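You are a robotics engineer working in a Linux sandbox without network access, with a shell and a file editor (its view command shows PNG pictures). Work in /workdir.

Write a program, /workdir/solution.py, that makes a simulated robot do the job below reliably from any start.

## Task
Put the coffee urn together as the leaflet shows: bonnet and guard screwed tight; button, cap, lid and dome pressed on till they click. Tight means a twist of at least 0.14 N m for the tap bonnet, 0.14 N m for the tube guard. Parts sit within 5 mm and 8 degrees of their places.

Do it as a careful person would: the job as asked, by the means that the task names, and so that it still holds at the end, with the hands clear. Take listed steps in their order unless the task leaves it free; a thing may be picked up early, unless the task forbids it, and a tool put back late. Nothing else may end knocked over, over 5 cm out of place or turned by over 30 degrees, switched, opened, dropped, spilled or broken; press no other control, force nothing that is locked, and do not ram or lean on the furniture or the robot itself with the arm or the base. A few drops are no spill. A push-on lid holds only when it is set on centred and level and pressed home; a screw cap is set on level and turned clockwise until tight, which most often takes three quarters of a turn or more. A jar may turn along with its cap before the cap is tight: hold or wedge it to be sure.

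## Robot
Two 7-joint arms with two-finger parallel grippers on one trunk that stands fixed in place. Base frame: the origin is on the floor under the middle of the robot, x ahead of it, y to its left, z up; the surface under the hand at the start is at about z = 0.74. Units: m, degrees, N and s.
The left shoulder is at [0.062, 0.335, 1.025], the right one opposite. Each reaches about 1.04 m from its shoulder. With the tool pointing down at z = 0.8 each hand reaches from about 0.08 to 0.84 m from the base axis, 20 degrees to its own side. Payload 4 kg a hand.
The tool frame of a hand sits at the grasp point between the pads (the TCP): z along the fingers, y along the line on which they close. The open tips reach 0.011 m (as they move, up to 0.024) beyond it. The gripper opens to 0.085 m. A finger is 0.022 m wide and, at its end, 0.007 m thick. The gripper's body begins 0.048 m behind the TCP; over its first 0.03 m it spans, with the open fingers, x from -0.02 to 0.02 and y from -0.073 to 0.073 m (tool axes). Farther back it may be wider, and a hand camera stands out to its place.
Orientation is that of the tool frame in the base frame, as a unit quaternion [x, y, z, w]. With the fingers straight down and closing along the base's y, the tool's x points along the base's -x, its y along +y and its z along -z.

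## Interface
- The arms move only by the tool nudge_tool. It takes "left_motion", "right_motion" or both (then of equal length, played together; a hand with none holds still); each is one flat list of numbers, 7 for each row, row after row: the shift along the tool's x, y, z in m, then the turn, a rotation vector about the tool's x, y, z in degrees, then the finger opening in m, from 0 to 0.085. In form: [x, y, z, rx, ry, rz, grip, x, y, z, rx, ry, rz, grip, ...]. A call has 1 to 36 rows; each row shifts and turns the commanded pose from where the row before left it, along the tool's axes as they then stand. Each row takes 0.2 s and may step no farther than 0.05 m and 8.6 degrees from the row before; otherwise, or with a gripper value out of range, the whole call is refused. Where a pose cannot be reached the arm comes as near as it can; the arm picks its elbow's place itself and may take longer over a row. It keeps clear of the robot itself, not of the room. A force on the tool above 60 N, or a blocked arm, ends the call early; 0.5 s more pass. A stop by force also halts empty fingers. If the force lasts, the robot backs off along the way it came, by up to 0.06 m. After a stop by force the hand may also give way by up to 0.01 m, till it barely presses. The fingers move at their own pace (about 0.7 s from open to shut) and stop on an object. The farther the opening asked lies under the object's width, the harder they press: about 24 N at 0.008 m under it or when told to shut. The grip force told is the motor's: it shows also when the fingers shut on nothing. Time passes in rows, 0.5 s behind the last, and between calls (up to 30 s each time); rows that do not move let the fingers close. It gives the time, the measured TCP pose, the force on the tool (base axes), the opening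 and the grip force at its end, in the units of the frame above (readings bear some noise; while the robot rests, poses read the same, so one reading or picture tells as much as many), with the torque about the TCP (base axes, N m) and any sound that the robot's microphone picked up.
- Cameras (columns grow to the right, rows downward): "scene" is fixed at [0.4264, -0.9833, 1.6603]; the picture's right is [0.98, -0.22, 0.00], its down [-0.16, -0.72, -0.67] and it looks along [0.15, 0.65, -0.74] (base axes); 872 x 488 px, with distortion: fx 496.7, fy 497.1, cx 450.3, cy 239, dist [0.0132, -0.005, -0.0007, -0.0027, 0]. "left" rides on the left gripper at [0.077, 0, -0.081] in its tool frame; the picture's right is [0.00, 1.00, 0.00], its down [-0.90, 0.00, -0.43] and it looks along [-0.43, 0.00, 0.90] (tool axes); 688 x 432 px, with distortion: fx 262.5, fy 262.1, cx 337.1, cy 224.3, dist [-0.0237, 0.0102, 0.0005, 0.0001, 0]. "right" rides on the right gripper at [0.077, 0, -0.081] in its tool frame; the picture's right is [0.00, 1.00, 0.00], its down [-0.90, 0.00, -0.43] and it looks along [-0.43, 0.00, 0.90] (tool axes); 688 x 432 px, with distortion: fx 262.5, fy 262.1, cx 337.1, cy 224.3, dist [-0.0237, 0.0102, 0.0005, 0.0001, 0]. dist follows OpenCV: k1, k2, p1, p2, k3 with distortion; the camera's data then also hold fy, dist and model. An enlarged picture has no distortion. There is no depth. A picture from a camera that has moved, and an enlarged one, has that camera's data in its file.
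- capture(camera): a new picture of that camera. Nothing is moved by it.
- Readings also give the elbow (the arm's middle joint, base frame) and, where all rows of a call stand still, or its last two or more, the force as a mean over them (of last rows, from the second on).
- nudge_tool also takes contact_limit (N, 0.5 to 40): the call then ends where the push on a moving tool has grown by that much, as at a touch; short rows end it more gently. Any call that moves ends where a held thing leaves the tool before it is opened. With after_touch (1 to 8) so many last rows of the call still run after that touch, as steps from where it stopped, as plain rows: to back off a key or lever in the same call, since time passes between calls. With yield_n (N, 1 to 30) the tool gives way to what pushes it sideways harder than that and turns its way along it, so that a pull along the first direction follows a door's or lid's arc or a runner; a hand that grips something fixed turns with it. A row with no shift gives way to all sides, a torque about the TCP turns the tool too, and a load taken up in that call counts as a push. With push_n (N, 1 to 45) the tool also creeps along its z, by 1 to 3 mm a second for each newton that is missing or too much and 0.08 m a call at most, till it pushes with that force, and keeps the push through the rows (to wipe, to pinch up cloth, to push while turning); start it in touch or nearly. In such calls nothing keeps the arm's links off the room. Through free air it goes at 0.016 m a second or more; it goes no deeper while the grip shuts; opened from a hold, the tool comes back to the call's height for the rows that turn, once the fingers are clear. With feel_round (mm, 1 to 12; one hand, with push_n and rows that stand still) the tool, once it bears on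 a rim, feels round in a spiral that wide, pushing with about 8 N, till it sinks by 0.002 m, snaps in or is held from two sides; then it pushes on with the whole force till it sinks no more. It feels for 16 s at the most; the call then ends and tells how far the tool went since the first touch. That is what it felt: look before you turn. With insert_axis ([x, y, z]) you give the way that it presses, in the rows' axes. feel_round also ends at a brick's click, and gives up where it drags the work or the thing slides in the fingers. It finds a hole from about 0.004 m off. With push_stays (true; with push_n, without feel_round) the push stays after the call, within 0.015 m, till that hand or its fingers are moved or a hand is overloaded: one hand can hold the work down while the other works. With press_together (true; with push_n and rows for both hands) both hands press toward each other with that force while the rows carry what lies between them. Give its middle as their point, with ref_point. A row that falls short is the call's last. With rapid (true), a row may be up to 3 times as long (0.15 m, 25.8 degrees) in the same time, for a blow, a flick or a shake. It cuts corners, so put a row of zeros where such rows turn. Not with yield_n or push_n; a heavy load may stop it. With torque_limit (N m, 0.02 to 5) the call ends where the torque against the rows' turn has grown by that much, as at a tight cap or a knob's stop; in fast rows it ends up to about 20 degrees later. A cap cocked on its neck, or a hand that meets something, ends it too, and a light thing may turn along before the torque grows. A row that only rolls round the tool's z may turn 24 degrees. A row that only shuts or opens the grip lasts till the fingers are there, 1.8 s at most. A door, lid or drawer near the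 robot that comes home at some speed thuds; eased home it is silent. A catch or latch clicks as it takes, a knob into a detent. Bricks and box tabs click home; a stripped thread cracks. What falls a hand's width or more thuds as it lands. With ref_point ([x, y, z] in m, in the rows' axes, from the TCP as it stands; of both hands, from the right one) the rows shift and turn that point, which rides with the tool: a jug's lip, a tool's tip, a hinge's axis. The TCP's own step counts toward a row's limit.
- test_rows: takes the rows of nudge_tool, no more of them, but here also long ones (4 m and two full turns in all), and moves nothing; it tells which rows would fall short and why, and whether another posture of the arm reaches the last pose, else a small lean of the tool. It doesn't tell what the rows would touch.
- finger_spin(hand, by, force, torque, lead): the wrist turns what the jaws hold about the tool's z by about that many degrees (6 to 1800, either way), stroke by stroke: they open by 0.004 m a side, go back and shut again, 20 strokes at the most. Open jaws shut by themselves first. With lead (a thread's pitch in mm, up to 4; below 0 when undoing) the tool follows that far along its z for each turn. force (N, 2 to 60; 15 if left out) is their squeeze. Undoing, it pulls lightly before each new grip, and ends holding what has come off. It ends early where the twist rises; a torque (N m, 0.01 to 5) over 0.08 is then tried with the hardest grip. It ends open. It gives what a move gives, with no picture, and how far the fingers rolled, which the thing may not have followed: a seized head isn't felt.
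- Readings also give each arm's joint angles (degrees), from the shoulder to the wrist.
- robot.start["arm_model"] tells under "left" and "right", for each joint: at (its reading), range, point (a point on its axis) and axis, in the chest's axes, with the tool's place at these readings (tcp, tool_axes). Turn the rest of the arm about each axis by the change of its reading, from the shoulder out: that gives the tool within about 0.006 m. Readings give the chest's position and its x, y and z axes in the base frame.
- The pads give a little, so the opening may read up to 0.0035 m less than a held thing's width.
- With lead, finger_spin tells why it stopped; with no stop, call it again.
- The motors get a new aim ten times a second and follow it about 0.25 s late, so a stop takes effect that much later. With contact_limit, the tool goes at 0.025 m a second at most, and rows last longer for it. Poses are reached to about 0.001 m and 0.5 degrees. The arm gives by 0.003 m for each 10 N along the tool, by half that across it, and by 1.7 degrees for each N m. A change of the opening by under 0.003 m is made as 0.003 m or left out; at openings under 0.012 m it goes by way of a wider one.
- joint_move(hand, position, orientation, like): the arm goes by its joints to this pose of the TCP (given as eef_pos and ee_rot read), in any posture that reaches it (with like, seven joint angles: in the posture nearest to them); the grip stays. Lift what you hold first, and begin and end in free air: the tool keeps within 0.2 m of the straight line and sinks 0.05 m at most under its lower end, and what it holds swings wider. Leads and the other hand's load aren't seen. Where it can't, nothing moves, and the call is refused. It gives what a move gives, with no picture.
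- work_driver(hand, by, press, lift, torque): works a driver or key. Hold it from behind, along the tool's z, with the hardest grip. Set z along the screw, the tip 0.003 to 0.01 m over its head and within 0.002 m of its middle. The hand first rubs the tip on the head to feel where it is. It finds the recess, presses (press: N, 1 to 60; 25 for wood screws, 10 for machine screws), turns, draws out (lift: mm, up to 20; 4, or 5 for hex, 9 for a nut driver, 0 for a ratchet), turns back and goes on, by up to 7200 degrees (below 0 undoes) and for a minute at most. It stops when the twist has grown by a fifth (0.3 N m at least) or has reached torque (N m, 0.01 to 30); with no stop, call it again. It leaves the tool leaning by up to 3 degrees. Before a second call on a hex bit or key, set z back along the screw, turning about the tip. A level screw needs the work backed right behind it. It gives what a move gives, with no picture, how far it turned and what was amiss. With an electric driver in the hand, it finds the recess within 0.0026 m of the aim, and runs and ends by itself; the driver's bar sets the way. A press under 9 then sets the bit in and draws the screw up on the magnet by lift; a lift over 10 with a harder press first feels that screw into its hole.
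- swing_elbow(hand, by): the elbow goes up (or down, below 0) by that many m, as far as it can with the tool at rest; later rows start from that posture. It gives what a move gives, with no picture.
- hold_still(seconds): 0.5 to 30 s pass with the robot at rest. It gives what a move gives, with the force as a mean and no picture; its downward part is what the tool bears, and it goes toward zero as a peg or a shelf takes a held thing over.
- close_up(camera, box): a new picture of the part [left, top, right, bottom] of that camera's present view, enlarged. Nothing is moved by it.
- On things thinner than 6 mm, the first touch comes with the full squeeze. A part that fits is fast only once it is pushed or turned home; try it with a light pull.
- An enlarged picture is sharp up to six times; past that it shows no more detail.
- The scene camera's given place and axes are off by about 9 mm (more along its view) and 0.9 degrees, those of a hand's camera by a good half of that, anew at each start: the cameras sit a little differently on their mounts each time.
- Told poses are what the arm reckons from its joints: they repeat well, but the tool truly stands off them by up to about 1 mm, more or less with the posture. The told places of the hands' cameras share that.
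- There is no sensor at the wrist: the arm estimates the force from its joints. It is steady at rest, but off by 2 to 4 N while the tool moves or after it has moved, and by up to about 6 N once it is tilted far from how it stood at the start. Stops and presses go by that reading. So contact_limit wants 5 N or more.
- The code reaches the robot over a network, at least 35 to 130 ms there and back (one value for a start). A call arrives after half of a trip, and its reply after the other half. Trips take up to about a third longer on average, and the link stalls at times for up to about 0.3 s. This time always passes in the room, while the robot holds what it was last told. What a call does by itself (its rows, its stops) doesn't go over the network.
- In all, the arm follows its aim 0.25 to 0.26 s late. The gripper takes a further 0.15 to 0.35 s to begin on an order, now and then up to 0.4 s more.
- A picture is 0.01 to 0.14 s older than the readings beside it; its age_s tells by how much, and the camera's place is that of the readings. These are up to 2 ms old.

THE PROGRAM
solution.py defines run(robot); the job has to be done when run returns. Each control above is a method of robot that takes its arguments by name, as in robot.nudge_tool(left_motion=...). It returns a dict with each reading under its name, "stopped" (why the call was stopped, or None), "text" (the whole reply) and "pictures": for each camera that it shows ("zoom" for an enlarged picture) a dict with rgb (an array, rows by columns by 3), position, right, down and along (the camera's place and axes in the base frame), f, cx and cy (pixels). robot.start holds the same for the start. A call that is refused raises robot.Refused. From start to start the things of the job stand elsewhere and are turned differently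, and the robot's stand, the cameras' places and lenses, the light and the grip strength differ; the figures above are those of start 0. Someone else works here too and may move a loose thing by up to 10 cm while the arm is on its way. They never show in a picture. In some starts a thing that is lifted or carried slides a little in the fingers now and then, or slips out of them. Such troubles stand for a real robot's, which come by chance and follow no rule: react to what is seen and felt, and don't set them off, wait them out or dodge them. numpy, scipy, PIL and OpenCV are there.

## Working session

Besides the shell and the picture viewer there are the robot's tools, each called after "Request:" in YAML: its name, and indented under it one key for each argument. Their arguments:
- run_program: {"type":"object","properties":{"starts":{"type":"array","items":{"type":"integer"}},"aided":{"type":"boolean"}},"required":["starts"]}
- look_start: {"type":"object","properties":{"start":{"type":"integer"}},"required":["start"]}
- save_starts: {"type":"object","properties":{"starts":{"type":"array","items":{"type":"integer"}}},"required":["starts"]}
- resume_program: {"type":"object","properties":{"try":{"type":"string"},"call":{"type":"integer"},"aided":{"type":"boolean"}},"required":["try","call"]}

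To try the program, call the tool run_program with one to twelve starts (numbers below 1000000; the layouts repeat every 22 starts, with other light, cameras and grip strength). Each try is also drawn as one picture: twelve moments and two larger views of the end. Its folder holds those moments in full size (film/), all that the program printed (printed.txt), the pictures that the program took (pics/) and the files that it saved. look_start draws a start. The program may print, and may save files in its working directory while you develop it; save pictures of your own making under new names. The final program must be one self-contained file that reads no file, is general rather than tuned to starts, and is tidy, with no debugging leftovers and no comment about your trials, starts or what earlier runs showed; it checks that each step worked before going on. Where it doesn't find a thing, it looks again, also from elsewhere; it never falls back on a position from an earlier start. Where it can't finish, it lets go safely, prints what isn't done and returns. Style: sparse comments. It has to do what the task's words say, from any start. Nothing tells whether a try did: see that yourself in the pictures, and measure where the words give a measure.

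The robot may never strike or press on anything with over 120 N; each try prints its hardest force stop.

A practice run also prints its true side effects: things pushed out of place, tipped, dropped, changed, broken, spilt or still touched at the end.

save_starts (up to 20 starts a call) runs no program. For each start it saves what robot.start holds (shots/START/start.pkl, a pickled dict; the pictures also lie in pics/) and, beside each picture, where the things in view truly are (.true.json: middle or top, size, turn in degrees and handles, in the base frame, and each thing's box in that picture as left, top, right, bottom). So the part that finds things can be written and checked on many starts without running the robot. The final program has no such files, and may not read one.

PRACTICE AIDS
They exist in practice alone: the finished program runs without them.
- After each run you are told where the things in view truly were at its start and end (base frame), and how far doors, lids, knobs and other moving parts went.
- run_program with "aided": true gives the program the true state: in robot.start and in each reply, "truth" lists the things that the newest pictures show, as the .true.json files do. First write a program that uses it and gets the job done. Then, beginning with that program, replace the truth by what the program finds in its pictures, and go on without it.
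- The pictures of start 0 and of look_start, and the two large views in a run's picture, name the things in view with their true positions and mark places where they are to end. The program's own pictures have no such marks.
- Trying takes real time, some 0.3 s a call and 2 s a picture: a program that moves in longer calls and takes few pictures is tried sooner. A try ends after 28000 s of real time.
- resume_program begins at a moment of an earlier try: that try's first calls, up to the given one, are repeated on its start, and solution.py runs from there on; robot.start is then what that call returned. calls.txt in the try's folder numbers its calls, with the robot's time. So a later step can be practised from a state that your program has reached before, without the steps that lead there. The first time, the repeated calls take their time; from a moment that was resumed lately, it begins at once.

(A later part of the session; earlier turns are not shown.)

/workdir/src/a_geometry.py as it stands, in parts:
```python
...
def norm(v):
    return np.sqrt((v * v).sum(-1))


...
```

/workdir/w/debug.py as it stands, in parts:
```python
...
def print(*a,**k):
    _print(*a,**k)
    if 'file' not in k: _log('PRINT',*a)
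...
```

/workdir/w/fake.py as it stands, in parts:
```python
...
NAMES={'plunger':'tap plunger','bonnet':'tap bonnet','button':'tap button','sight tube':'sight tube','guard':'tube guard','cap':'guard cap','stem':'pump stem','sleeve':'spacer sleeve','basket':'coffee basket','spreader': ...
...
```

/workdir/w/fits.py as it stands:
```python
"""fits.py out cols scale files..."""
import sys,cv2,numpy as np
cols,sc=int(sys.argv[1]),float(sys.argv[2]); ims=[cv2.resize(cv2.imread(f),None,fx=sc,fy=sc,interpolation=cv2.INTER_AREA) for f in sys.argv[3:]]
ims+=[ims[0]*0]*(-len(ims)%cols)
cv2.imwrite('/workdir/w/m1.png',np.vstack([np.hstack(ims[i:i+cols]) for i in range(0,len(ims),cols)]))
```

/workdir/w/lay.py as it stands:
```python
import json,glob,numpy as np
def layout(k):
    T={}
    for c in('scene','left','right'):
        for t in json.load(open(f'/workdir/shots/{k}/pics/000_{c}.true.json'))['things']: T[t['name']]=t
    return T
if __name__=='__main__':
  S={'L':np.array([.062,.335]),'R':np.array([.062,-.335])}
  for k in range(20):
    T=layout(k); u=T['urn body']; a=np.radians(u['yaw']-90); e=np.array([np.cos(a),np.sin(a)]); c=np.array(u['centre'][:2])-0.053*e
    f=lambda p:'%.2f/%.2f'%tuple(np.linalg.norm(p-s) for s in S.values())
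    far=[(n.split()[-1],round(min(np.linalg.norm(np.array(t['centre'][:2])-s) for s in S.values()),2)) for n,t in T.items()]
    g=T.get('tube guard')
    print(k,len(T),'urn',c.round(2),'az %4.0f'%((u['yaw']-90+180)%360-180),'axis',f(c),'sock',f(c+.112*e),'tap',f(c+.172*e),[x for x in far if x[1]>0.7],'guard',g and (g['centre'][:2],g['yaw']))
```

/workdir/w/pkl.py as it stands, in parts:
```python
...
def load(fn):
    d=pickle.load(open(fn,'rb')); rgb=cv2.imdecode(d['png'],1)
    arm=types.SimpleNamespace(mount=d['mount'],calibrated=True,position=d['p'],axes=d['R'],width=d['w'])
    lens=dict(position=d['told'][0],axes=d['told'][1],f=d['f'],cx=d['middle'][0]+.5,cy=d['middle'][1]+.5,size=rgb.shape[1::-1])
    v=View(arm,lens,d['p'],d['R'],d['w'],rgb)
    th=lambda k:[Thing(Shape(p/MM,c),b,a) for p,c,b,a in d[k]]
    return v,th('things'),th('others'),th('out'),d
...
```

Request:
run_program:
  starts: [74,75,76,77,78,79]
  aided: true

```text
start 74: the program ran to its end; ended at 1144 s after 746 calls; force stops 0; side effects: none; picture: runs/034_start74/film.png
truly, at the start (base frame, m): urn body middle [0.623, -0.081, 0.842], turned -98.0 degrees; tap plunger middle [0.494, 0.108, 0.765], turned 49.0 degrees; sight tube middle [0.607, -0.352, 0.787], turned -92.0 degrees; pump stem middle [0.782, -0.393, 0.804], turned 174.0 degrees; spacer sleeve middle [0.588, -0.449, 0.75], turned -82.0 degrees; coffee basket middle [0.715, 0.138, 0.76], turned 104.0 degrees; spreader plate middle [0.801, 0.346, 0.749], turned -133.0 degrees; tap bonnet middle [0.547, -0.303, 0.747], turned -88.0 degrees; tap button middle [0.695, -0.49, 0.749], turned 148.0 degrees; tube guard middle [0.712, -0.313, 0.752], turned 27.0 degrees; guard cap middle [0.435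, -0.12, 0.747], turned -23.0 degrees; urn lid middle [0.474, 0.322, 0.76], turned 130.0 degrees; lid dome middle [0.426, 0.064, 0.754], turned -39.0 degrees; tube holder middle [0.607, -0.352, 0.751], turned -92.0 degrees
truly, at the end (base frame, m): urn body middle [0.623, -0.081, 0.842], turned -98.0 degrees; tap plunger middle [0.506, -0.064, 0.843], turned 35.0 degrees; sight tube middle [0.607, -0.352, 0.787], turned -92.0 degrees; pump stem middle [0.782, -0.393, 0.804], turned 174.0 degrees; spacer sleeve middle [0.588, -0.449, 0.75], turned -82.0 degrees; coffee basket middle [0.652, 0.494, 0.76], turned 140.0 degrees; spreader plate middle [0.801, 0.346, 0.749], turned -133.0 degrees; tap bonnet middle [0.495, -0.229, 0.747], turned 134.0 degrees; tap button middle [0.495, -0.229, 0.755], turned -154.0 degrees; tube guard middle [0.712, -0.313, 0.752], turned 27.0 degrees; guard cap middle [0.5, -0.23, 0.772], turned -46.0 degrees; urn lid middle [0.474, 0.322, 0.76], turned 130.0 degrees; lid dome middle [0.429, -0.42, 0.754], turned -77.0 degrees; tube holder middle [0.607, -0.352, 0.751], turned -92.0 degrees
FLIPPED bonnet 180.0 {'name': 'tap bonnet', 'centre': [0.515, -0.206, 0.747], 'size': [0.033, 0.033, 0.015], 'yaw': 136.0, 'tilt': 180, 'foot_top_z': [0.74, 0.755]}
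flip: the button is not where it was
FLIPPED button 180.0 {'name': 'tap button', 'centre': [0.514, -0.205, 0.759], 'size': [0.024, 0.024, 0.019], 'yaw': -151.0, 'tilt': 165, 'foot_top_z': [0.746, 0.773]}
flip: the cap slipped out of the fingers
FLIPPED cap 180.0 {'name': 'guard cap', 'centre': [0.517, -0.205, 0.772], 'size': [0.03, 0.03, 0.015], 'yaw': -44.0, 'tilt': 180, 'foot_top_z': [0.765, 0.78]}
flip: the dome slipped out of the fingers
flip: the right hand falls short of its place
flip: no grip on the dome is free
FLIPPED dome 0.0 {'name': 'lid dome', 'centre': [0.429, -0.42, 0.754], 'size': [0.028, 0.028, 0.028], 'yaw': -76.0, 'tilt': 157, 'foot_top_z': [0.734, 0.775]}
Trying again: no hand can get at the bonnet.
Trying again: the bonnet is not where it was.
Trying again: the bonnet is not where it was.
Trying again: no hand can get at the bonnet.
Trying again: the bonnet is not where it was.
Trying again: no hand can get at the bonnet.
Trying again: the bonnet is not where it was.
Trying again: no hand can get at the bonnet.
Trying again: no hand can get at the bonnet.
Trying again: the bonnet is not where it was.
Trying again: the bonnet is not where it was.
Trying again: no hand can get at the bonnet.
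Stopping: the bonnet could not be fitted.
Not done: bonnet, button, sight tube, guard, cap, stem, sleeve, basket, spreader, lid, dome.
calls 746, robot time 1144, cpu 168, mem 373 MB

start 75: the program ran to its end; ended at 1217 s after 701 calls; force stops 0; side effects: urn guard cap on the floor; picture: runs/034_start75/film.png
truly, at the start (base frame, m): urn body middle [0.577, -0.069, 0.842], turned -91.0 degrees; tap plunger middle [0.562, -0.28, 0.765], turned 13.0 degrees; sight tube middle [0.712, -0.381, 0.787], turned -99.0 degrees; pump stem middle [0.541, -0.232, 0.804], turned 98.0 degrees; spacer sleeve middle [0.554, -0.362, 0.75], turned -168.0 degrees; coffee basket middle [0.718, 0.155, 0.76], turned 89.0 degrees; spreader plate middle [0.654, 0.317, 0.749], turned 38.0 degrees; tap bonnet middle [0.426, -0.297, 0.747], turned -70.0 degrees; tap button middle [0.443, -0.35, 0.749], turned 10.0 degrees; tube guard middle [0.492, -0.477, 0.752], turned -56.0 degrees; guard cap middle [0.628, -0.326, 0.747], turned 20.0 degrees; urn lid middle [0.428, 0.271, 0.76], turned 52.0 degrees; lid dome middle [0.398, 0.072, 0.754], turned -94.0 degrees
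truly, at the end (base frame, m): urn body middle [0.577, -0.069, 0.842], turned -91.0 degrees; tap plunger middle [0.458, -0.066, 0.843], turned 71.0 degrees; sight tube middle [0.712, -0.381, 0.787], turned -99.0 degrees; pump stem middle [0.541, -0.232, 0.804], turned 98.0 degrees; spacer sleeve middle [0.554, -0.362, 0.75], turned -168.0 degrees; coffee basket middle [0.601, 0.558, 0.76], turned 88.0 degrees; spreader plate middle [0.654, 0.317, 0.749], turned 38.0 degrees; tap bonnet middle [0.479, 0.105, 0.747], turned 167.0 degrees; tap button middle [0.479, 0.105, 0.761], turned 66.0 degrees; tube guard middle [0.492, -0.477, 0.752], turned -56.0 degrees; guard cap middle [0.791, 0.603, 0.007], turned 177.0 degrees; urn lid middle [0.428, 0.271, 0.76], turned 52.0 degrees; lid dome middle [0.506, 0.124, 0.754], turned -59.0 degrees
FLIPPED bonnet 180.0 {'name': 'tap bonnet', 'centre': [0.481, 0.104, 0.747], 'size': [0.033, 0.033, 0.015], 'yaw': 166.0, 'tilt': 180, 'foot_top_z': [0.74, 0.755]}
flip: no grip on the button is free
flip: no grip on the button is free
flip: no grip on the button is free
flip: no grip on the button is free
FLIPPED button 90.0 {'name': 'tap button', 'centre': [0.481, 0.105, 0.761], 'size': [0.024, 0.024, 0.019], 'yaw': 70.0, 'tilt': 101, 'foot_top_z': [0.744, 0.778]}
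flip: the cap is not where it was
flip: the cap is not where it was
flip: no hand can bring the cap to the urn
flip: no hand can bring the cap to the urn
FLIPPED cap 90.0 {'name': 'guard cap', 'centre': [0.48, 0.105, 0.786], 'size': [0.03, 0.03, 0.015], 'yaw': 42.0, 'tilt': 97, 'foot_top_z': [0.767, 0.805]}
flip: the dome is not where it was
flip: the dome is not where it was
flip: the dome is not where it was
FLIPPED dome 0.0 {'name': 'lid dome', 'centre': [0.506, 0.124, 0.754], 'size': [0.028, 0.028, 0.028], 'yaw': -59.0, 'tilt': 53, 'foot_top_z': [0.73, 0.778]}
Trying again: the bonnet is not where it was.
Trying again: no hand can get at the bonnet.
Trying again: no hand can get at the bonnet.
Trying again: the bonnet is not where it was.
Trying again: the bonnet is not where it was.
Trying again: the bonnet is not where it was.
Trying again: no hand can get at the bonnet.
Trying again: no hand can get at the bonnet.
Trying again: no hand can get at the bonnet.
Trying again: the bonnet is not where it was.
Trying again: no hand can get at the bonnet.
Trying again: the bonnet is not where it was.
Stopping: the bonnet could not be fitted.
Not done: bonnet, button, sight tube, guard, cap, stem, sleeve, basket, spreader, lid, dome.
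calls 701, robot time 1217, cpu 196, mem 383 MB

start 76: the program ran to its end; ended at 1209 s after 765 calls; force stops 0; side effects: urn button on the floor; picture: runs/034_start76/film.png
truly, at the start (base frame, m): urn body middle [0.638, -0.055, 0.842], turned 92.0 degrees; tap plunger middle [0.475, -0.459, 0.765], turned -60.0 degrees; sight tube middle [0.616, -0.309, 0.787], turned -123.0 degrees; pump stem middle [0.567, -0.212, 0.804], turned -30.0 degrees; spacer sleeve middle [0.693, -0.238, 0.75], turned 69.0 degrees; coffee basket middle [0.856, 0.152, 0.76], turned -6.0 degrees; spreader plate middle [0.779, 0.396, 0.749], turned -36.0 degrees; tap bonnet middle [0.445, -0.36, 0.747], turned 153.0 degrees; tap button middle [0.792, -0.482, 0.749], turned -81.0 degrees; tube guard middle [0.656, -0.417, 0.752], turned 86.0 degrees; guard cap middle [0.588, -0.535, 0.747], turned -85.0 degrees; urn lid middle [0.508, 0.225, 0.76], turned 46.0 degrees; lid dome middle [0.416, -0.008, 0.754], turned 56.0 degrees; tube holder middle [0.616, -0.309, 0.751], turned -123.0 degrees
truly, at the end (base frame, m): urn body middle [0.638, -0.055, 0.842], turned 92.0 degrees; tap plunger middle [0.757, -0.051, 0.843], turned 69.0 degrees; sight tube middle [0.616, -0.309, 0.787], turned -123.0 degrees; pump stem middle [0.577, 0.112, 0.752], turned -67.0 degrees; spacer sleeve middle [0.535, -0.445, 0.75], turned 9.0 degrees; coffee basket middle [0.783, 0.174, 0.76], turned -6.0 degrees; spreader plate middle [0.779, 0.396, 0.749], turned -36.0 degrees; tap bonnet middle [0.477, 0.067, 0.747], turned 129.0 degrees; tap button middle [0.325, -0.084, 0.009], turned -80.0 degrees; tube guard middle [0.656, -0.417, 0.752], turned 86.0 degrees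; guard cap middle [0.534, -0.347, 0.747], turned 39.0 degrees; urn lid middle [0.508, 0.225, 0.76], turned 46.0 degrees; lid dome middle [0.507, -0.32, 0.754], turned -75.0 degrees; tube holder middle [0.616, -0.309, 0.751], turned -123.0 degrees
flip: the bonnet is not where it was
flip: the bonnet is not where it was
flip: no hand can bring the bonnet to the urn
flip: no hand can bring the bonnet to the urn
FLIPPED bonnet 90.0 {'name': 'tap bonnet', 'centre': [0.492, 0.08, 0.757], 'size': [0.033, 0.033, 0.015], 'yaw': 136.0, 'tilt': 98, 'foot_top_z': [0.739, 0.774]}
flip: the button is not where it was
flip: the right hand falls short of its place
flip: no hand can bring the button to the urn
flip: no hand can bring the button to the urn
FLIPPED button 90.0 {'name': 'tap button', 'centre': [0.46, -0.241, 1.048], 'size': [0.024, 0.024, 0.019], 'yaw': -148.0, 'tilt': 174, 'foot_top_z': [1.037, 1.059]}
flip: the button slipped out of the fingers
flip: the right hand finds no free way
flip: the cap slipped out of the fingers
FLIPPED cap 180.0 {'name': 'guard cap', 'centre': [0.539, -0.403, 0.747], 'size': [0.03, 0.03, 0.015], 'yaw': -131.0, 'tilt': 180, 'foot_top_z': [0.74, 0.755]}
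flip: the dome is not where it was
flip: the fingers met something above the dome
flip: the fingers met something above the dome
FLIPPED dome 90.0 {'name': 'lid dome', 'centre': [0.507, -0.32, 0.754], 'size': [0.028, 0.028, 0.028], 'yaw': -75.0, 'tilt': 90, 'foot_top_z': [0.734, 0.774]}
Trying again: the bonnet is not where it was.
Trying again: no hand can get at the bonnet.
Trying again: the bonnet is not where it was.
Trying again: no hand can get at the bonnet.
Trying again: the bonnet is not where it was.
Trying again: the bonnet is not where it was.
Trying again: the bonnet is not where it was.
Trying again: the bonnet is not where it was.
Trying again: the bonnet is not where it was.
Trying again: the bonnet is not where it was.
Trying again: the bonnet is not where it was.
Trying again: the bonnet is not where it was.
Stopping: the bonnet could not be fitted.
Not done: bonnet, button, sight tube, guard, cap, stem, sleeve, basket, spreader, lid, dome.
calls 765, robot time 1209, cpu 201, mem 383 MB

start 77: the program ran to its end; ended at 664 s after 423 calls; force stops 0; side effects: urn dome on the floor; urn guard cap on the floor; picture: runs/034_start77/film.png
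truly, at the start (base frame, m): urn body middle [0.63, -0.2, 0.842], turned -90.0 degrees; tap plunger middle [0.453, -0.048, 0.765], turned -1.0 degrees; sight tube middle [0.673, -0.476, 0.787], turned -104.0 degrees; pump stem middle [0.516, -0.402, 0.804], turned -66.0 degrees; spacer sleeve middle [0.411, -0.519, 0.75], turned -166.0 degrees; coffee basket middle [0.78, -0.01, 0.76], turned -106.0 degrees; spreader plate middle [0.754, 0.174, 0.749], turned -143.0 degrees; tap bonnet middle [0.6, -0.523, 0.747], turned 112.0 degrees; tap button middle [0.524, -0.559, 0.749], turned -53.0 degrees; tube guard middle [0.597, -0.368, 0.752], turned 112.0 degrees; guard cap middle [0.538, -0.671, 0.747], turned 144.0 degrees; urn lid middle [0.555, 0.185, 0.76], turned -79.0 degrees; lid dome middle [0.452, -0.332, 0.754], turned 56.0 degrees; tube holder middle [0.673, -0.476, 0.751], turned -104.0 degrees
truly, at the end (base frame, m): urn body middle [0.63, -0.2, 0.842], turned -90.0 degrees; tap plunger middle [0.453, -0.048, 0.765], turned -1.0 degrees; sight tube middle [0.673, -0.476, 0.787], turned -104.0 degrees; pump stem middle [0.516, -0.402, 0.804], turned -66.0 degrees; spacer sleeve middle [0.411, -0.519, 0.75], turned -166.0 degrees; coffee basket middle [0.78, -0.01, 0.76], turned -106.0 degrees; spreader plate middle [0.754, 0.174, 0.749], turned -143.0 degrees; tap bonnet middle [0.49, -0.099, 0.757], turned -45.0 degrees; tap button middle [0.501, 0.079, 0.752], turned -14.0 degrees; tube guard middle [0.597, -0.368, 0.752], turned 112.0 degrees; urn lid middle [0.555, 0.185, 0.76], turned -79.0 degrees; lid dome middle [0.181, -0.432, 0.014], turned -154.0 degrees; tube holder middle [0.673, -0.476, 0.751], turned -104.0 degrees
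FLIPPED bonnet 180.0 {'name': 'tap bonnet', 'centre': [0.491, 0.036, 0.748], 'size': [0.033, 0.033, 0.015], 'yaw': 171.0, 'tilt': 180, 'foot_top_z': [0.741, 0.756]}
flip: the button is not where it was
FLIPPED button 180.0 {'name': 'tap button', 'centre': [0.501, 0.079, 0.752], 'size': [0.024, 0.024, 0.019], 'yaw': -14.0, 'tilt': 85, 'foot_top_z': [0.737, 0.766]}
FLIPPED cap 180.0 {'name': 'guard cap', 'centre': [0.491, 0.036, 0.762], 'size': [0.03, 0.03, 0.015], 'yaw': 81.0, 'tilt': 180, 'foot_top_z': [0.754, 0.769]}
flip: the dome slipped out of the fingers
flip: the dome is not where it was
flip failed the dome is not to be seen
Stopping: the dome is not to be seen.
Not done: plunger, bonnet, button, sight tube, guard, cap, stem, sleeve, basket, spreader, lid, dome.
calls 423, robot time 664, cpu 77, mem 378 MB

start 78: the program ran to its end; ended at 1042 s after 606 calls; force stops 0; side effects: none; picture: runs/034_start78/film.png
truly, at the start (base frame, m): urn body middle [0.657, -0.13, 0.842], turned -86.0 degrees; tap plunger middle [0.532, -0.468, 0.765], turned -112.0 degrees; sight tube middle [0.689, -0.427, 0.787], turned -94.0 degrees; pump stem middle [0.709, -0.311, 0.804], turned 4.0 degrees; spacer sleeve middle [0.437, -0.364, 0.75], turned -106.0 degrees; coffee basket middle [0.717, 0.135, 0.76], turned -22.0 degrees; spreader plate middle [0.823, 0.312, 0.749], turned -120.0 degrees; tap bonnet middle [0.528, 0.038, 0.747], turned 177.0 degrees; tap button middle [0.463, -0.538, 0.749], turned 6.0 degrees; tube guard middle [0.536, -0.34, 0.752], turned 134.0 degrees; guard cap middle [0.598, -0.489, 0.747], turned -19.0 degrees; urn lid middle [0.519, 0.294, 0.76], turned -143.0 degrees; lid dome middle [0.461, -0.112, 0.754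], turned -127.0 degrees
truly, at the end (base frame, m): urn body middle [0.657, -0.13, 0.842], turned -86.0 degrees; tap plunger middle [0.539, -0.138, 0.843], turned -60.0 degrees; sight tube middle [0.689, -0.427, 0.787], turned -94.0 degrees; pump stem middle [0.709, -0.311, 0.804], turned 4.0 degrees; spacer sleeve middle [0.437, -0.364, 0.75], turned -106.0 degrees; coffee basket middle [0.717, 0.135, 0.76], turned -22.0 degrees; spreader plate middle [0.823, 0.312, 0.749], turned -120.0 degrees; tap bonnet middle [0.486, 0.014, 0.747], turned 100.0 degrees; tap button middle [0.407, 0.001, 0.752], turned 5.0 degrees; tube guard middle [0.536, -0.34, 0.752], turned 134.0 degrees; guard cap middle [0.508, 0.119, 0.747], turned -130.0 degrees; urn lid middle [0.519, 0.294, 0.76], turned -143.0 degrees; lid dome middle [0.409, 0.149, 0.754], turned 1.0 degrees
flip: the bonnet is not where it was
flip: the bonnet is not where it was
flip: no hand can bring the bonnet to the urn
flip: no hand can bring the bonnet to the urn
FLIPPED bonnet 90.0 {'name': 'tap bonnet', 'centre': [0.496, 0.023, 0.757], 'size': [0.033, 0.033, 0.015], 'yaw': 129.0, 'tilt': 99, 'foot_top_z': [0.733, 0.781]}
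flip: the button is not where it was
flip: the fingers missed the button
flip: the fingers missed the button
flip: the fingers missed the button
FLIPPED button 0.0 {'name': 'tap button', 'centre': [0.407, 0.001, 0.752], 'size': [0.024, 0.024, 0.019], 'yaw': 5.0, 'tilt': 85, 'foot_top_z': [0.734, 0.769]}
flip: the cap is not where it was
FLIPPED cap 180.0 {'name': 'guard cap', 'centre': [0.508, 0.12, 0.747], 'size': [0.03, 0.03, 0.015], 'yaw': -130.0, 'tilt': 180, 'foot_top_z': [0.74, 0.755]}
FLIPPED dome 180.0 {'name': 'lid dome', 'centre': [0.409, 0.149, 0.754], 'size': [0.028, 0.028, 0.028], 'yaw': 1.0, 'tilt': 180, 'foot_top_z': [0.74, 0.768]}
Trying again: the bonnet is not where it was.
Trying again: the bonnet is not where it was.
Trying again: no hand can get at the bonnet.
Trying again: no hand can get at the bonnet.
Trying again: the bonnet cannot be moved as planned.
Trying again: the bonnet is not where it was.
Trying again: no hand can get at the bonnet.
Trying again: no hand can get at the bonnet.
Trying again: no hand can get at the bonnet.
Trying again: no hand can get at the bonnet.
Trying again: no hand can get at the bonnet.
Trying again: no hand can get at the bonnet.
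Stopping: the bonnet could not be fitted.
Not done: bonnet, button, sight tube, guard, cap, stem, sleeve, basket, spreader, lid, dome.
calls 606, robot time 1042, cpu 157, mem 377 MB

start 79: the program ran to its end; ended at 1147 s after 676 calls; force stops 0; side effects: none; picture: runs/034_start79/film.png
truly, at the start (base frame, m): urn body middle [0.667, -0.174, 0.842], turned -170.0 degrees; tap plunger middle [0.403, -0.562, 0.765], turned -106.0 degrees; sight tube middle [0.605, -0.476, 0.787], turned -65.0 degrees; pump stem middle [0.698, -0.408, 0.804], turned 19.0 degrees; spacer sleeve middle [0.423, -0.233, 0.75], turned -29.0 degrees; coffee basket middle [0.746, 0.085, 0.76], turned -83.0 degrees; spreader plate middle [0.724, 0.296, 0.749], turned 112.0 degrees; tap bonnet middle [0.577, -0.357, 0.747], turned -17.0 degrees; tap button middle [0.692, -0.476, 0.749], turned -159.0 degrees; tube guard middle [0.486, -0.4, 0.752], turned 18.0 degrees; guard cap middle [0.47, -0.271, 0.747], turned 90.0 degrees; urn lid middle [0.484, 0.149, 0.76], turned -126.0 degrees; lid dome middle [0.42, -0.028, 0.754], turned -164.0 degrees; tube holder middle [0.605, -0.476, 0.751], turned -65.0 degrees
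truly, at the end (base frame, m): 
flip: the bonnet is not where it was
flip: the bonnet is not where it was
flip: no hand can bring the bonnet to the urn
flip: no hand can bring the bonnet to the urn
FLIPPED bonnet 90.0 {'name': 'tap bonnet', 'centre': [0.507, -0.019, 0.757], 'size': [0.033, 0.033, 0.015], 'yaw': 45.0, 'tilt': 99, 'foot_top_z': [0.739, 0.774]}
FLIPPED button 180.0 {'name': 'tap button', 'centre': [0.489, -0.121, 0.749], 'size': [0.024, 0.024, 0.019], 'yaw': 115.0, 'tilt': 180, 'foot_top_z': [0.74, 0.759]}
flip: the cap is not where it was
flip: the cap is not where it was
FLIPPED cap 180.0 {'name': 'guard cap', 'centre': [0.545, 0.026, 0.747], 'size': [0.03, 0.03, 0.015], 'yaw': -115.0, 'tilt': 180, 'foot_top_z': [0.74, 0.755]}
flip: the dome is not where it was
flip: the dome is not where it was
flip: the dome is not where it was
FLIPPED dome 0.0 {'name': 'lid dome', 'centre': [0.49, -0.13, 0.774], 'size': [0.028, 0.028, 0.028], 'yaw': 161.0, 'tilt': 44, 'foot_top_z': [0.751, 0.797]}
Trying again: the bonnet is not where it was.
Trying again: the bonnet is not where it was.
Trying again: the bonnet is not where it was.
Trying again: the bonnet is not where it was.
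Trying again: the bonnet is not where it was.
Trying again: no hand can get at the bonnet.
Trying again: no hand can get at the bonnet.
Trying again: no hand can get at the bonnet.
Trying again: no hand can get at the bonnet.
Trying again: the bonnet is not where it was.
Trying again: no hand can get at the bonnet.
Trying again: no hand can get at the bonnet.
Stopping: the bonnet could not be fitted.
Not done: bonnet, button, sight tube, guard, cap, stem, sleeve, basket, spreader, lid, dome.
calls 676, robot time 1147, cpu 171, mem 379 MB
```

```bash
cd /workdir && cat > w/t_list.py <<'E'
import glob,pickle,sys,numpy as np
exec([l for l in open('/workdir/w/fake.py') if l.startswith('NAMES')][0]); N={k.split()[-1]:v for k,v in NAMES.items()}
seen={}
for f in sorted(glob.glob('runs/%s*/fits/*_locate.pkl'%sys.argv[1])):
    d=pickle.load(open(f,'rb')); n=f.split('_')[-2]; t=d['truth'].get(N[n])
    if not t or n not in('bonnet','button','cap','dome') or t['tilt']<30: continue
    p,c,b,a=d['things'][0]; g=b+a*p[:,1].max()/2
    key=(f.split('/')[1],n,d['png'].size)
    seen.setdefault(key,[f,t['tilt'],np.round((np.array(t['centre'])-[0,0,.74])*1000)[2],round(1000*np.linalg.norm((g-t['centre'])[:2])),[]])[4].append(round(float(d['q']),2))
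for k,v in sorted(seen.items(),key=lambda kv:(kv[0][1],kv[1][1])): print(*v)
E
python3 w/t_list.py 034 | awk '{print}' | cut -c6- | head -150
```

```text
034_start74/fits/006_bonnet_locate.pkl 90 16.0 5 [0.15, 0.64, 0.14]
034_start75/fits/006_bonnet_locate.pkl 90 16.0 8 [0.18, 0.51, 0.13]
034_start77/fits/006_bonnet_locate.pkl 90 17.0 8 [0.17, 0.57, 0.14]
034_start77/fits/009_bonnet_locate.pkl 90 17.0 1 [0.16, 0.62, 0.11]
034_start79/fits/061_bonnet_locate.pkl 90 17.0 209 [0.05, 0.09, 0.04]
034_start79/fits/067_bonnet_locate.pkl 90 17.0 367 [0.05, 0.18, 0.02]
034_start79/fits/070_bonnet_locate.pkl 90 17.0 365 [0.06, 0.14, 0.02]
034_start79/fits/073_bonnet_locate.pkl 90 17.0 347 [0.07, 0.28, 0.07]
034_start79/fits/076_bonnet_locate.pkl 90 17.0 344 [0.02, 0.17, 0.03]
034_start79/fits/079_bonnet_locate.pkl 90 17.0 384 [0.64, 0.24]
034_start79/fits/081_bonnet_locate.pkl 90 17.0 277 [0.0, 0.04, 0.0]
034_start76/fits/006_bonnet_locate.pkl 98 17.0 6 [0.16, 0.26, 0.15]
034_start76/fits/009_bonnet_locate.pkl 98 17.0 4 [0.23, 0.28, 0.16]
034_start78/fits/006_bonnet_locate.pkl 99 17.0 2 [0.17, 0.27, 0.11]
034_start78/fits/009_bonnet_locate.pkl 99 17.0 3 [0.21, 0.28, 0.14]
034_start79/fits/006_bonnet_locate.pkl 99 17.0 3 [0.24, 0.29, 0.16]
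034_start79/fits/009_bonnet_locate.pkl 99 17.0 4 [0.25, 0.29, 0.16]
034_start74/fits/084_bonnet_locate.pkl 180 7.0 496 [0.07, 0.21, 0.07]
034_start74/fits/087_bonnet_locate.pkl 180 7.0 470 [0.1, 0.26, 0.08]
034_start74/fits/090_bonnet_locate.pkl 180 7.0 378 [0.04, 0.05, 0.03]
034_start74/fits/093_bonnet_locate.pkl 180 7.0 429 [0.15, 0.16, 0.1]
034_start74/fits/096_bonnet_locate.pkl 180 7.0 430 [0.48]
034_start74/fits/097_bonnet_locate.pkl 180 7.0 697 [0.11, 0.14, 0.08]
034_start74/fits/100_bonnet_locate.pkl 180 7.0 762 [0.09, 0.13, 0.06]
034_start75/fits/109_bonnet_locate.pkl 180 7.0 244 [0.66]
034_start75/fits/110_bonnet_locate.pkl 180 7.0 186 [0.2, 0.18, 0.11]
034_start75/fits/113_bonnet_locate.pkl 180 7.0 442 [0.08, 0.11, 0.06]
034_start75/fits/116_bonnet_locate.pkl 180 7.0 485 [0.11, 0.16, 0.07]
034_start75/fits/119_bonnet_locate.pkl 180 7.0 268 [0.08, 0.12, 0.07]
034_start75/fits/122_bonnet_locate.pkl 180 7.0 323 [0.0, 0.0, 0.0]
034_start75/fits/125_bonnet_locate.pkl 180 7.0 349 [0.08, 0.09, 0.06]
034_start76/fits/062_bonnet_locate.pkl 180 7.0 455 [0.02, 0.05, 0.0]
034_start76/fits/065_bonnet_locate.pkl 180 7.0 294 [0.55, 0.23]
034_start76/fits/067_bonnet_locate.pkl 180 7.0 376 [0.69, 0.34]
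034_start76/fits/069_bonnet_locate.pkl 180 7.0 200 [0.0, 0.0, 0.01]
034_start76/fits/072_bonnet_locate.pkl 180 7.0 261 [0.0, 0.0, 0.0]
034_start76/fits/077_bonnet_locate.pkl 180 7.0 148 [0.09, 0.11, 0.09]
034_start76/fits/080_bonnet_locate.pkl 180 7.0 54 [0.12, 0.19, 0.08]
034_start76/fits/083_bonnet_locate.pkl 180 7.0 232 [0.0, 0.0, 0.0]
034_start76/fits/086_bonnet_locate.pkl 180 7.0 283 [0.06, 0.08, 0.04]
034_start76/fits/089_bonnet_locate.pkl 180 7.0 316 [0.0, 0.0, 0.0]
034_start76/fits/094_bonnet_locate.pkl 180 7.0 325 [0.06, 0.14, 0.06]
034_start76/fits/097_bonnet_locate.pkl 180 7.0 277 [0.0, 0.0, 0.0]
034_start78/fits/075_bonnet_locate.pkl 180 7.0 319 [0.05, 0.19, 0.04]
034_start78/fits/078_bonnet_locate.pkl 180 7.0 323 [0.0, 0.04, 0.0]
034_start78/fits/081_bonnet_locate.pkl 180 7.0 288 [0.12, 0.35, 0.08]
034_start78/fits/084_bonnet_locate.pkl 180 7.0 275 [0.08, 0.17, 0.08]
034_start78/fits/017_button_locate.pkl 83 43.0 2 [0.14, 0.33, 0.18]
034_start78/fits/020_button_locate.pkl 83 43.0 6 [0.17, 0.24, 0.2]
034_start78/fits/023_button_locate.pkl 83 43.0 5 [0.21, 0.31, 0.15]
034_start78/fits/026_button_locate.pkl 85 12.0 75 [0.43, 0.31, 0.2]
034_start78/fits/029_button_locate.pkl 85 12.0 83 [0.33, 0.31, 0.22]
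034_start78/fits/032_button_locate.pkl 85 12.0 82 [0.34, 0.31, 0.23]
034_start78/fits/035_button_locate.pkl 85 12.0 82 [0.4, 0.33, 0.21]
034_start79/fits/017_button_locate.pkl 85 12.0 2 [0.19, 0.47, 0.18]
034_start75/fits/016_button_locate.pkl 101 21.0 1 [0.3, 0.44, 0.26]
034_start75/fits/019_button_locate.pkl 101 21.0 6 [0.27, 0.38, 0.2]
034_start75/fits/022_button_locate.pkl 101 21.0 6 [0.33, 0.41, 0.29]
034_start75/fits/025_button_locate.pkl 101 21.0 6 [0.27, 0.38, 0.2]
034_start75/fits/028_button_locate.pkl 101 21.0 6 [0.27, 0.41, 0.29]
034_start75/fits/031_button_locate.pkl 101 21.0 7 [0.28, 0.38, 0.2]
034_start75/fits/034_button_locate.pkl 101 21.0 6 [0.3, 0.4, 0.25]
034_start75/fits/037_button_locate.pkl 101 21.0 6 [0.26, 0.4, 0.2]
034_start75/fits/040_button_locate.pkl 101 21.0 6 [0.33, 0.42, 0.29]
034_start75/fits/043_button_locate.pkl 101 21.0 6 [0.26, 0.36, 0.21]
034_start75/fits/046_button_locate.pkl 101 21.0 6 [0.3, 0.41, 0.3]
034_start75/fits/049_button_locate.pkl 101 21.0 6 [0.25, 0.35, 0.21]
034_start75/fits/052_button_locate.pkl 101 21.0 6 [0.28, 0.41, 0.27]
034_start75/fits/055_button_locate.pkl 101 21.0 6 [0.28, 0.38, 0.2]
034_start75/fits/058_button_locate.pkl 101 21.0 6 [0.29, 0.42, 0.26]
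034_start75/fits/061_button_locate.pkl 101 21.0 6 [0.26, 0.36, 0.19]
034_start74/fits/016_button_locate.pkl 180 9.0 19 [0.25, 0.27, 0.18]
034_start74/fits/019_button_locate.pkl 180 9.0 1 [0.34, 0.29, 0.75]
034_start74/fits/022_button_locate.pkl 180 9.0 1 [0.31, 0.37, 0.85]
034_start76/fits/017_button_locate.pkl 180 9.0 21 [0.19, 0.14, 0.13]
034_start76/fits/020_button_locate.pkl 180 9.0 3 [0.33, 0.27, 0.65]
034_start76/fits/023_button_locate.pkl 180 9.0 2 [0.34, 0.29, 0.69]
034_start74/fits/032_cap_locate.pkl 90 15.0 4 [0.19, 0.59, 0.17]
034_start74/fits/040_cap_locate.pkl 90 15.0 1 [0.14, 0.72, 0.14]
034_start77/fits/035_cap_locate.pkl 90 15.0 3 [0.15, 0.72, 0.14]
034_start78/fits/054_cap_locate.pkl 90 30.0 2 [0.16, 0.34, 0.16]
034_start75/fits/069_cap_locate.pkl 97 46.0 1 [0.21, 0.31, 0.21]
034_start75/fits/072_cap_locate.pkl 97 46.0 10 [0.2, 0.45, 0.2]
034_start75/fits/075_cap_locate.pkl 97 46.0 11 [0.21, 0.3, 0.2]
034_start75/fits/078_cap_locate.pkl 97 46.0 4 [0.23, 0.23, 0.22]
034_start79/fits/027_cap_locate.pkl 180 7.0 19 [0.24, 0.24, 0.25]
034_start79/fits/030_cap_locate.pkl 180 7.0 75 [0.03, 0.07, 0.0]
034_start79/fits/049_dome_locate.pkl 44 34.0 11 [0.31, 0.25, 0.23]
034_start79/fits/052_dome_locate.pkl 44 34.0 4 [0.25, 0.21, 0.25]
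034_start75/fits/091_dome_locate.pkl 53 14.0 7 [0.32, 0.27, 0.19]
034_start75/fits/094_dome_locate.pkl 53 14.0 1 [0.3, 0.23, 0.19]
034_start75/fits/097_dome_locate.pkl 53 14.0 2 [0.28, 0.21, 0.18]
034_start75/fits/100_dome_locate.pkl 53 14.0 1 [0.29, 0.2, 0.19]
034_start79/fits/038_dome_locate.pkl 87 33.0 2 [0.22, 0.29, 0.17]
034_start79/fits/041_dome_locate.pkl 87 33.0 2 [0.2, 0.28, 0.18]
034_start79/fits/044_dome_locate.pkl 87 33.0 158 [0.5, 0.22, 0.33]
034_start74/fits/050_dome_locate.pkl 90 14.0 3 [0.28, 0.55, 0.19]
034_start74/fits/053_dome_locate.pkl 90 14.0 1 [0.26, 0.53, 0.16]
034_start74/fits/056_dome_locate.pkl 90 14.0 1 [0.32, 0.54, 0.18]
034_start74/fits/061_dome_locate.pkl 90 14.0 1 [0.27, 0.53, 0.18]
034_start75/fits/086_dome_locate.pkl 90 14.0 2 [0.36, 0.51, 0.2]
034_start76/fits/044_dome_locate.pkl 90 14.0 70 [0.06, 0.12, 0.05]
034_start76/fits/047_dome_locate.pkl 90 14.0 3 [0.29, 0.6, 0.24]
034_start76/fits/050_dome_locate.pkl 90 14.0 2 [0.24, 0.6, 0.21]
034_start76/fits/053_dome_locate.pkl 90 14.0 2 [0.23, 0.59, 0.22]
034_start78/fits/064_dome_locate.pkl 90 14.0 1 [0.29, 0.54, 0.19]
034_start76/fits/036_dome_locate.pkl 91 31.0 1 [0.3, 0.2, 0.22]
034_start76/fits/039_dome_locate.pkl 91 31.0 16 [0.45, 0.22, 0.34]
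034_start74/fits/066_dome_locate.pkl 157 14.0 1 [0.29, 0.33, 0.16]
034_start74/fits/069_dome_locate.pkl 157 14.0 4 [0.4, 0.3, 0.18]
034_start74/fits/072_dome_locate.pkl 157 14.0 1 [0.29, 0.31, 0.15]
034_start74/fits/075_dome_locate.pkl 157 14.0 4 [0.4, 0.28, 0.19]
034_start77/fits/043_dome_locate.pkl 157 -726.0 557 [0.33, 0.27, 0.2]
034_start77/fits/048_dome_locate.pkl 157 -726.0 449 [0.19, 0.3, 0.16]
034_start77/fits/051_dome_locate.pkl 157 -726.0 453 [0.14, 0.33, 0.13]
034_start77/fits/054_dome_locate.pkl 157 -726.0 448 [0.18, 0.28, 0.14]
```

```bash
cd /workdir && python3 w/slips.py 00 01 02 033 2>/dev/null | sed 's/after.*up;//' | sort -k2,2 | cut -c1-100; python3 w/fits.py 4 0.5 runs/034_start76/fits/007_bonnet_locate.jpg runs/034_start79/fits/007_bonnet_locate.jpg runs/034_start74/fits/007_bonnet_locate.jpg runs/034_start76/fits/081_bonnet_locate.jpg runs/034_start79/fits/018_button_locate.jpg runs/034_start74/fits/024_button_locate.jpg runs/034_start79/fits/029_cap_locate.jpg runs/034_start74/fits/041_cap_locate.jpg runs/034_start75/fits/094_dome_locate.jpg runs/034_start74/fits/054_dome_locate.jpg runs/034_start74/fits/067_dome_locate.jpg runs/034_start78/fits/082_bonnet_locate.jpg
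```

```text
022_start16 basket  
023_start26 basket  landed 10 from hand, 201 from urn, tilt 0
024_start25 basket  landed 2 from hand, 214 from urn, tilt 0
025_start38 basket  landed 9 from hand, 195 from urn, tilt 0
023_start16 cap  landed 70 from hand, 130 from urn, tilt 180
026_start49 dome  
023_start16 guard  landed 53 from hand, 515 from urn, tilt 92
024_start33 guard  landed 38 from hand, 299 from urn, tilt 92
026_start49 guard  landed 19 from hand, 276 from urn, tilt 92
027_start52 guard  landed 34 from hand, 376 from urn, tilt 92
033_start66 guard  landed 145 from hand, 101 from urn, tilt 92
021_start15 lid  landed 42 from hand, 383 from urn, tilt 0
025_start37 lid  landed 4 from hand, 178 from urn, tilt 0
026_start44 lid  landed 32 from hand, 336 from urn, tilt 0
025_start29 sight tube  landed 46 from hand, 290 from urn, tilt 0
033_start68 sight tube  landed 2 from hand, 221 from urn, tilt 0
017_start4 sleeve  landed 96 from hand, 394 from urn, tilt 90
025_start37 sleeve  landed 12 from hand, 384 from urn, tilt 90
026_start49 sleeve  landed 1 from hand, 330 from urn, tilt 0
027_start49 sleeve  landed 139 from hand, 367 from urn, tilt 0
027_start49 sleeve  landed 20 from hand, 348 from urn, tilt 90
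033_start66 sleeve  landed 227 from hand, 287 from urn, tilt 0
021_start6 spreader  landed 2 from hand, 448 from urn, tilt 0
025_start36 spreader  landed 5 from hand, 206 from urn, tilt 0
026_start47 spreader  landed 2 from hand, 236 from urn, tilt 0
027_start40 spreader  landed 3 from hand, 369 from urn, tilt 0
027_start40 spreader  landed 38 from hand, 366 from urn, tilt 0
033_start66 spreader  landed 31 from hand, 235 from urn, tilt 0
033_start69 spreader  landed 44 from hand, 373 from urn, tilt 0
024_start29 stem  landed 93 from hand, 328 from urn, tilt 99
026_start49 stem  landed 2 from hand, 165 from urn, tilt 0
```

View /workdir/w/m1.png

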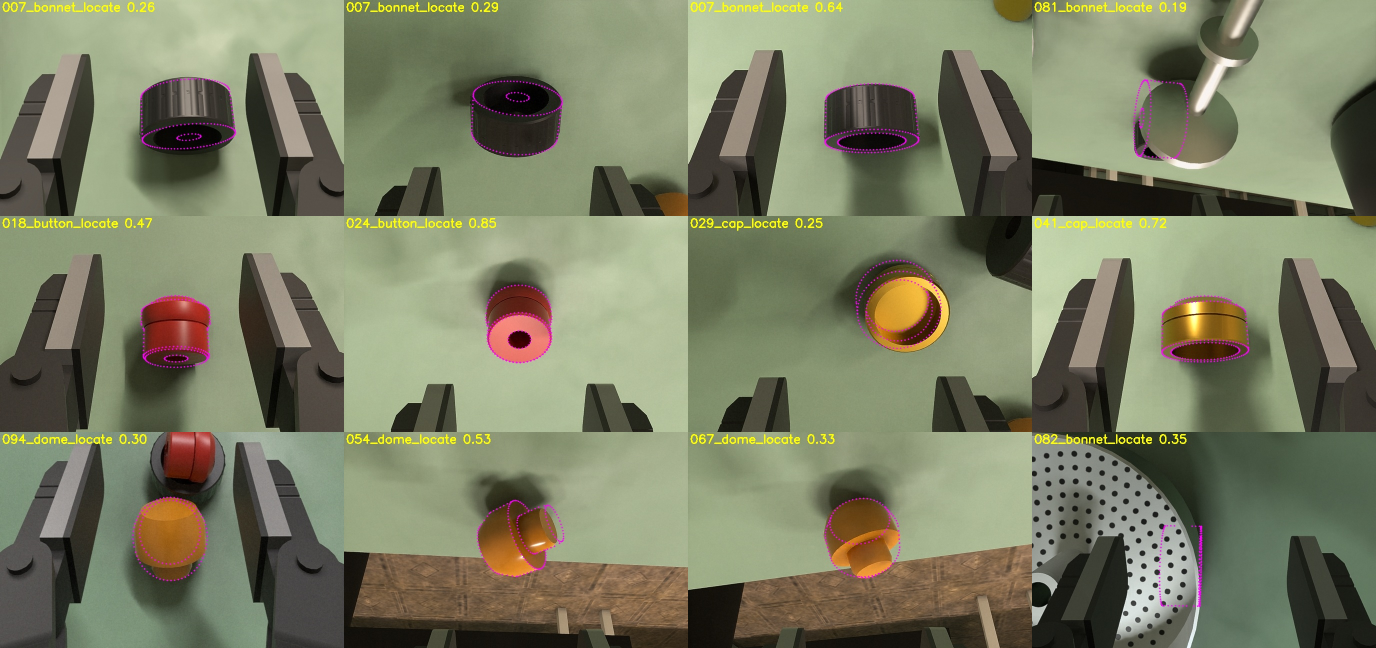

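```bash
cd /workdir && cat w/t_wide.py | head -30; cat w/t_fall.py; grep -n "search\|PRINT\|TRUTH moved tap bonnet" runs/034_start78/log.txt | sed -n 1,70p | cut -c1-150
```

```text
import sys
args=sys.argv[1:]; sys.argv=sys.argv[:1]
exec(open('/workdir/w/t_survey.py').read().split("if __name__")[0])
arms,V,T=views('/workdir/runs/%s/wide.pkl'%args[0])
ims=[]
for i in map(int,args[2:]):
    v=V[i]; ims.append(np.hstack([cv2.cvtColor(v.rgb,4),cv2.cvtColor(np.uint8(np.float32(v.shades[SHADE[args[1]]])*255),8)]))
cv2.imwrite('/workdir/w/m1.png',np.vstack(ims))
import sys; sys.path.insert(0,'/workdir/w')
from fake import *
names=sys.argv[1].split(','); rng=np.random.default_rng(int(sys.argv[2]))
for name in names:
  res=[]
  for k in range(20):
    j=world(k)
    for p in j.parts:
        if p.name.startswith(name.rstrip('^')): break
        p.base,p.axis,p.fitted=j.site(p.site,p.seat),UP,True
    lean=180 if name.endswith('^') else p.lying
    while True:
        c=np.r_[p.base[:2]+rng.normal(0,0.06,2),TABLE]; r=resting(p.shape,c,rng.uniform(0,360),lean); h=r.hull()
        if j.inset(h).min()>0 and all(t.distance(h).min()>0.002 and t.distance(r.centre[None])[0]>0.002 for t in j.solids(p)) and j.leaflet.distance(h).min()>0: break
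    p.base,p.axis=r.base,r.axis; s=''
    try:
        for hop in range(7):
            arm,pose,place,aim=j.plan(p); s+=' %s%.0f/%.0f'%(arm.side[0].upper(),pose[4],aim[4])
            if not place: break
            p.base,p.axis=place.base,place.axis
        else: s+=' LOOP'
    except Setback as e: s+=' FAIL'
    res.append('%d:%s'%(k,s))
  print(name,sum('FAIL' in s or 'LOOP' in s for s in res),'|'.join(res))
57:54 t100    TRUTH moved tap bonnet [496.  27.  18.] 135.0 90 -> [497.  23.  17.] 129.0 98
70:59 t108 PRINT flip: the bonnet is not where it was
71:59 t108 > search bonnet
78:68 t121 < search err [-2.6 -2.1 -0.7] tilt 90.0/99 cpu2.6
87:70 t126 PRINT flip: the bonnet is not where it was
88:70 t126 > search bonnet
108:99 t166 < search err [253.1 172.   -0.7] tilt 90.0/99 cpu5.8
111:99 t166 PRINT flip: no hand can bring the bonnet to the urn
114:99 t166 PRINT flip: no hand can bring the bonnet to the urn
115:99 t166 PRINT FLIPPED bonnet 90.0 {'name': 'tap bonnet', 'centre': [0.496, 0.023, 0.757], 'size': [0.033, 0.033, 0.015], 'yaw': 129.0, 'tilt': 99,
135:111 t198    TRUTH moved tap bonnet [496.  23.  17.] 129.0 99 -> [497.  26.  16.] 135.0 90
170:127 t226 PRINT flip: the button is not where it was
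171:127 t226 > search button
181:139 t245 < search err [  4.   -3.3 -31. ] tilt 90.0/83 cpu0.9
201:150 t271    TRUTH moved tap bonnet [497.  26.  16.] 135.0 90 -> [488.  15.   7.] 99.0 180
227:163 t295 PRINT flip: the fingers missed the button
245:173 t308 PRINT flip: the fingers missed the button
266:186 t330 PRINT flip: the fingers missed the button
267:186 t330 PRINT FLIPPED button 0.0 {'name': 'tap button', 'centre': [0.407, 0.001, 0.752], 'size': [0.024, 0.024, 0.019], 'yaw': 5.0, 'tilt': 85, '
323:221 t395 PRINT flip: the cap is not where it was
324:221 t395 > search cap
330:229 t408 < search err [-2.8 -0.9  7.6] tilt 90.0/0 cpu1.0
407:275 t487 PRINT FLIPPED cap 180.0 {'name': 'guard cap', 'centre': [0.508, 0.12, 0.747], 'size': [0.03, 0.03, 0.015], 'yaw': -130.0, 'tilt': 180, 'f
482:322 t563 PRINT FLIPPED dome 180.0 {'name': 'lid dome', 'centre': [0.409, 0.149, 0.754], 'size': [0.028, 0.028, 0.028], 'yaw': 1.0, 'tilt': 180, 'f
483:322 t563 > search bonnet
490:331 t574 < search err [295.9 118.5   9.3] tilt 90.0/180 cpu3.4
491:331 t574 > search button
512:361 t620 < search err [ 0.   2.5 -2.5] tilt 0.0/85 cpu3.8
513:361 t620 > search cap
522:372 t640 < search err [-0.6  0.8  0.7] tilt 0.0/180 cpu0.6
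523:372 t640 > search dome
531:382 t655 < search err [1.  0.6 0. ] tilt 0.0/180 cpu0.6
584:410 t702 PRINT Trying again: the bonnet is not where it was.
585:410 t702 > search bonnet
603:437 t740 < search err [321.8 -30.7   9.3] tilt 90.0/180 cpu6.3
616:443 t758 PRINT Trying again: the bonnet is not where it was.
617:443 t758 > search bonnet
624:451 t774 < search err [260.8 -72.5   9.3] tilt 90.0/180 cpu2.3
628:451 t774 PRINT Trying again: no hand can get at the bonnet.
629:451 t774 > search bonnet
649:480 t818 < search err [296.7 -87.4   9.3] tilt 90.0/180 cpu6.7
653:480 t818 PRINT Trying again: no hand can get at the bonnet.
654:480 t818 > search bonnet
662:490 t840 < search err [276.3  81.    9.3] tilt 90.0/180 cpu2.7
675:495 t854 PRINT Trying again: the bonnet cannot be moved as planned.
684:497 t859 PRINT Trying again: the bonnet is not where it was.
685:497 t859 > search bonnet
702:523 t893 < search err [ 302.7 -168.4    9.3] tilt 90.0/180 cpu6.7
706:523 t893 PRINT Trying again: no hand can get at the bonnet.
707:523 t893 > search bonnet
715:533 t914 < search err [ 317.7 -137.6    9.3] tilt 90.0/180 cpu2.5
719:533 t914 PRINT Trying again: no hand can get at the bonnet.
720:533 t914 > search bonnet
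740:562 t960 < search err [ 358.5 -180.2    9.3] tilt 90.0/180 cpu6.1
744:562 t960 PRINT Trying again: no hand can get at the bonnet.
745:562 t960 > search bonnet
752:571 t979 < search err [330.3 -97.4   9.3] tilt 90.0/180 cpu2.9
756:571 t979 PRINT Trying again: no hand can get at the bonnet.
757:571 t979 > search bonnet
777:600 t1024 < search err [ 455.2 -245.9    9.3] tilt 90.0/180 cpu6.2
781:600 t1024 PRINT Trying again: no hand can get at the bonnet.
782:600 t1024 > search bonnet
785:603 t1035 < search err [ 547.  -209.6    9.3] tilt 90.0/180 cpu0.7
789:603 t1035 PRINT Trying again: no hand can get at the bonnet.
790:603 t1035 PRINT Stopping: the bonnet could not be fitted.
794:606 t1042 PRINT Not done: bonnet, button, sight tube, guard, cap, stem, sleeve, basket, spreader, lid, dome.
```

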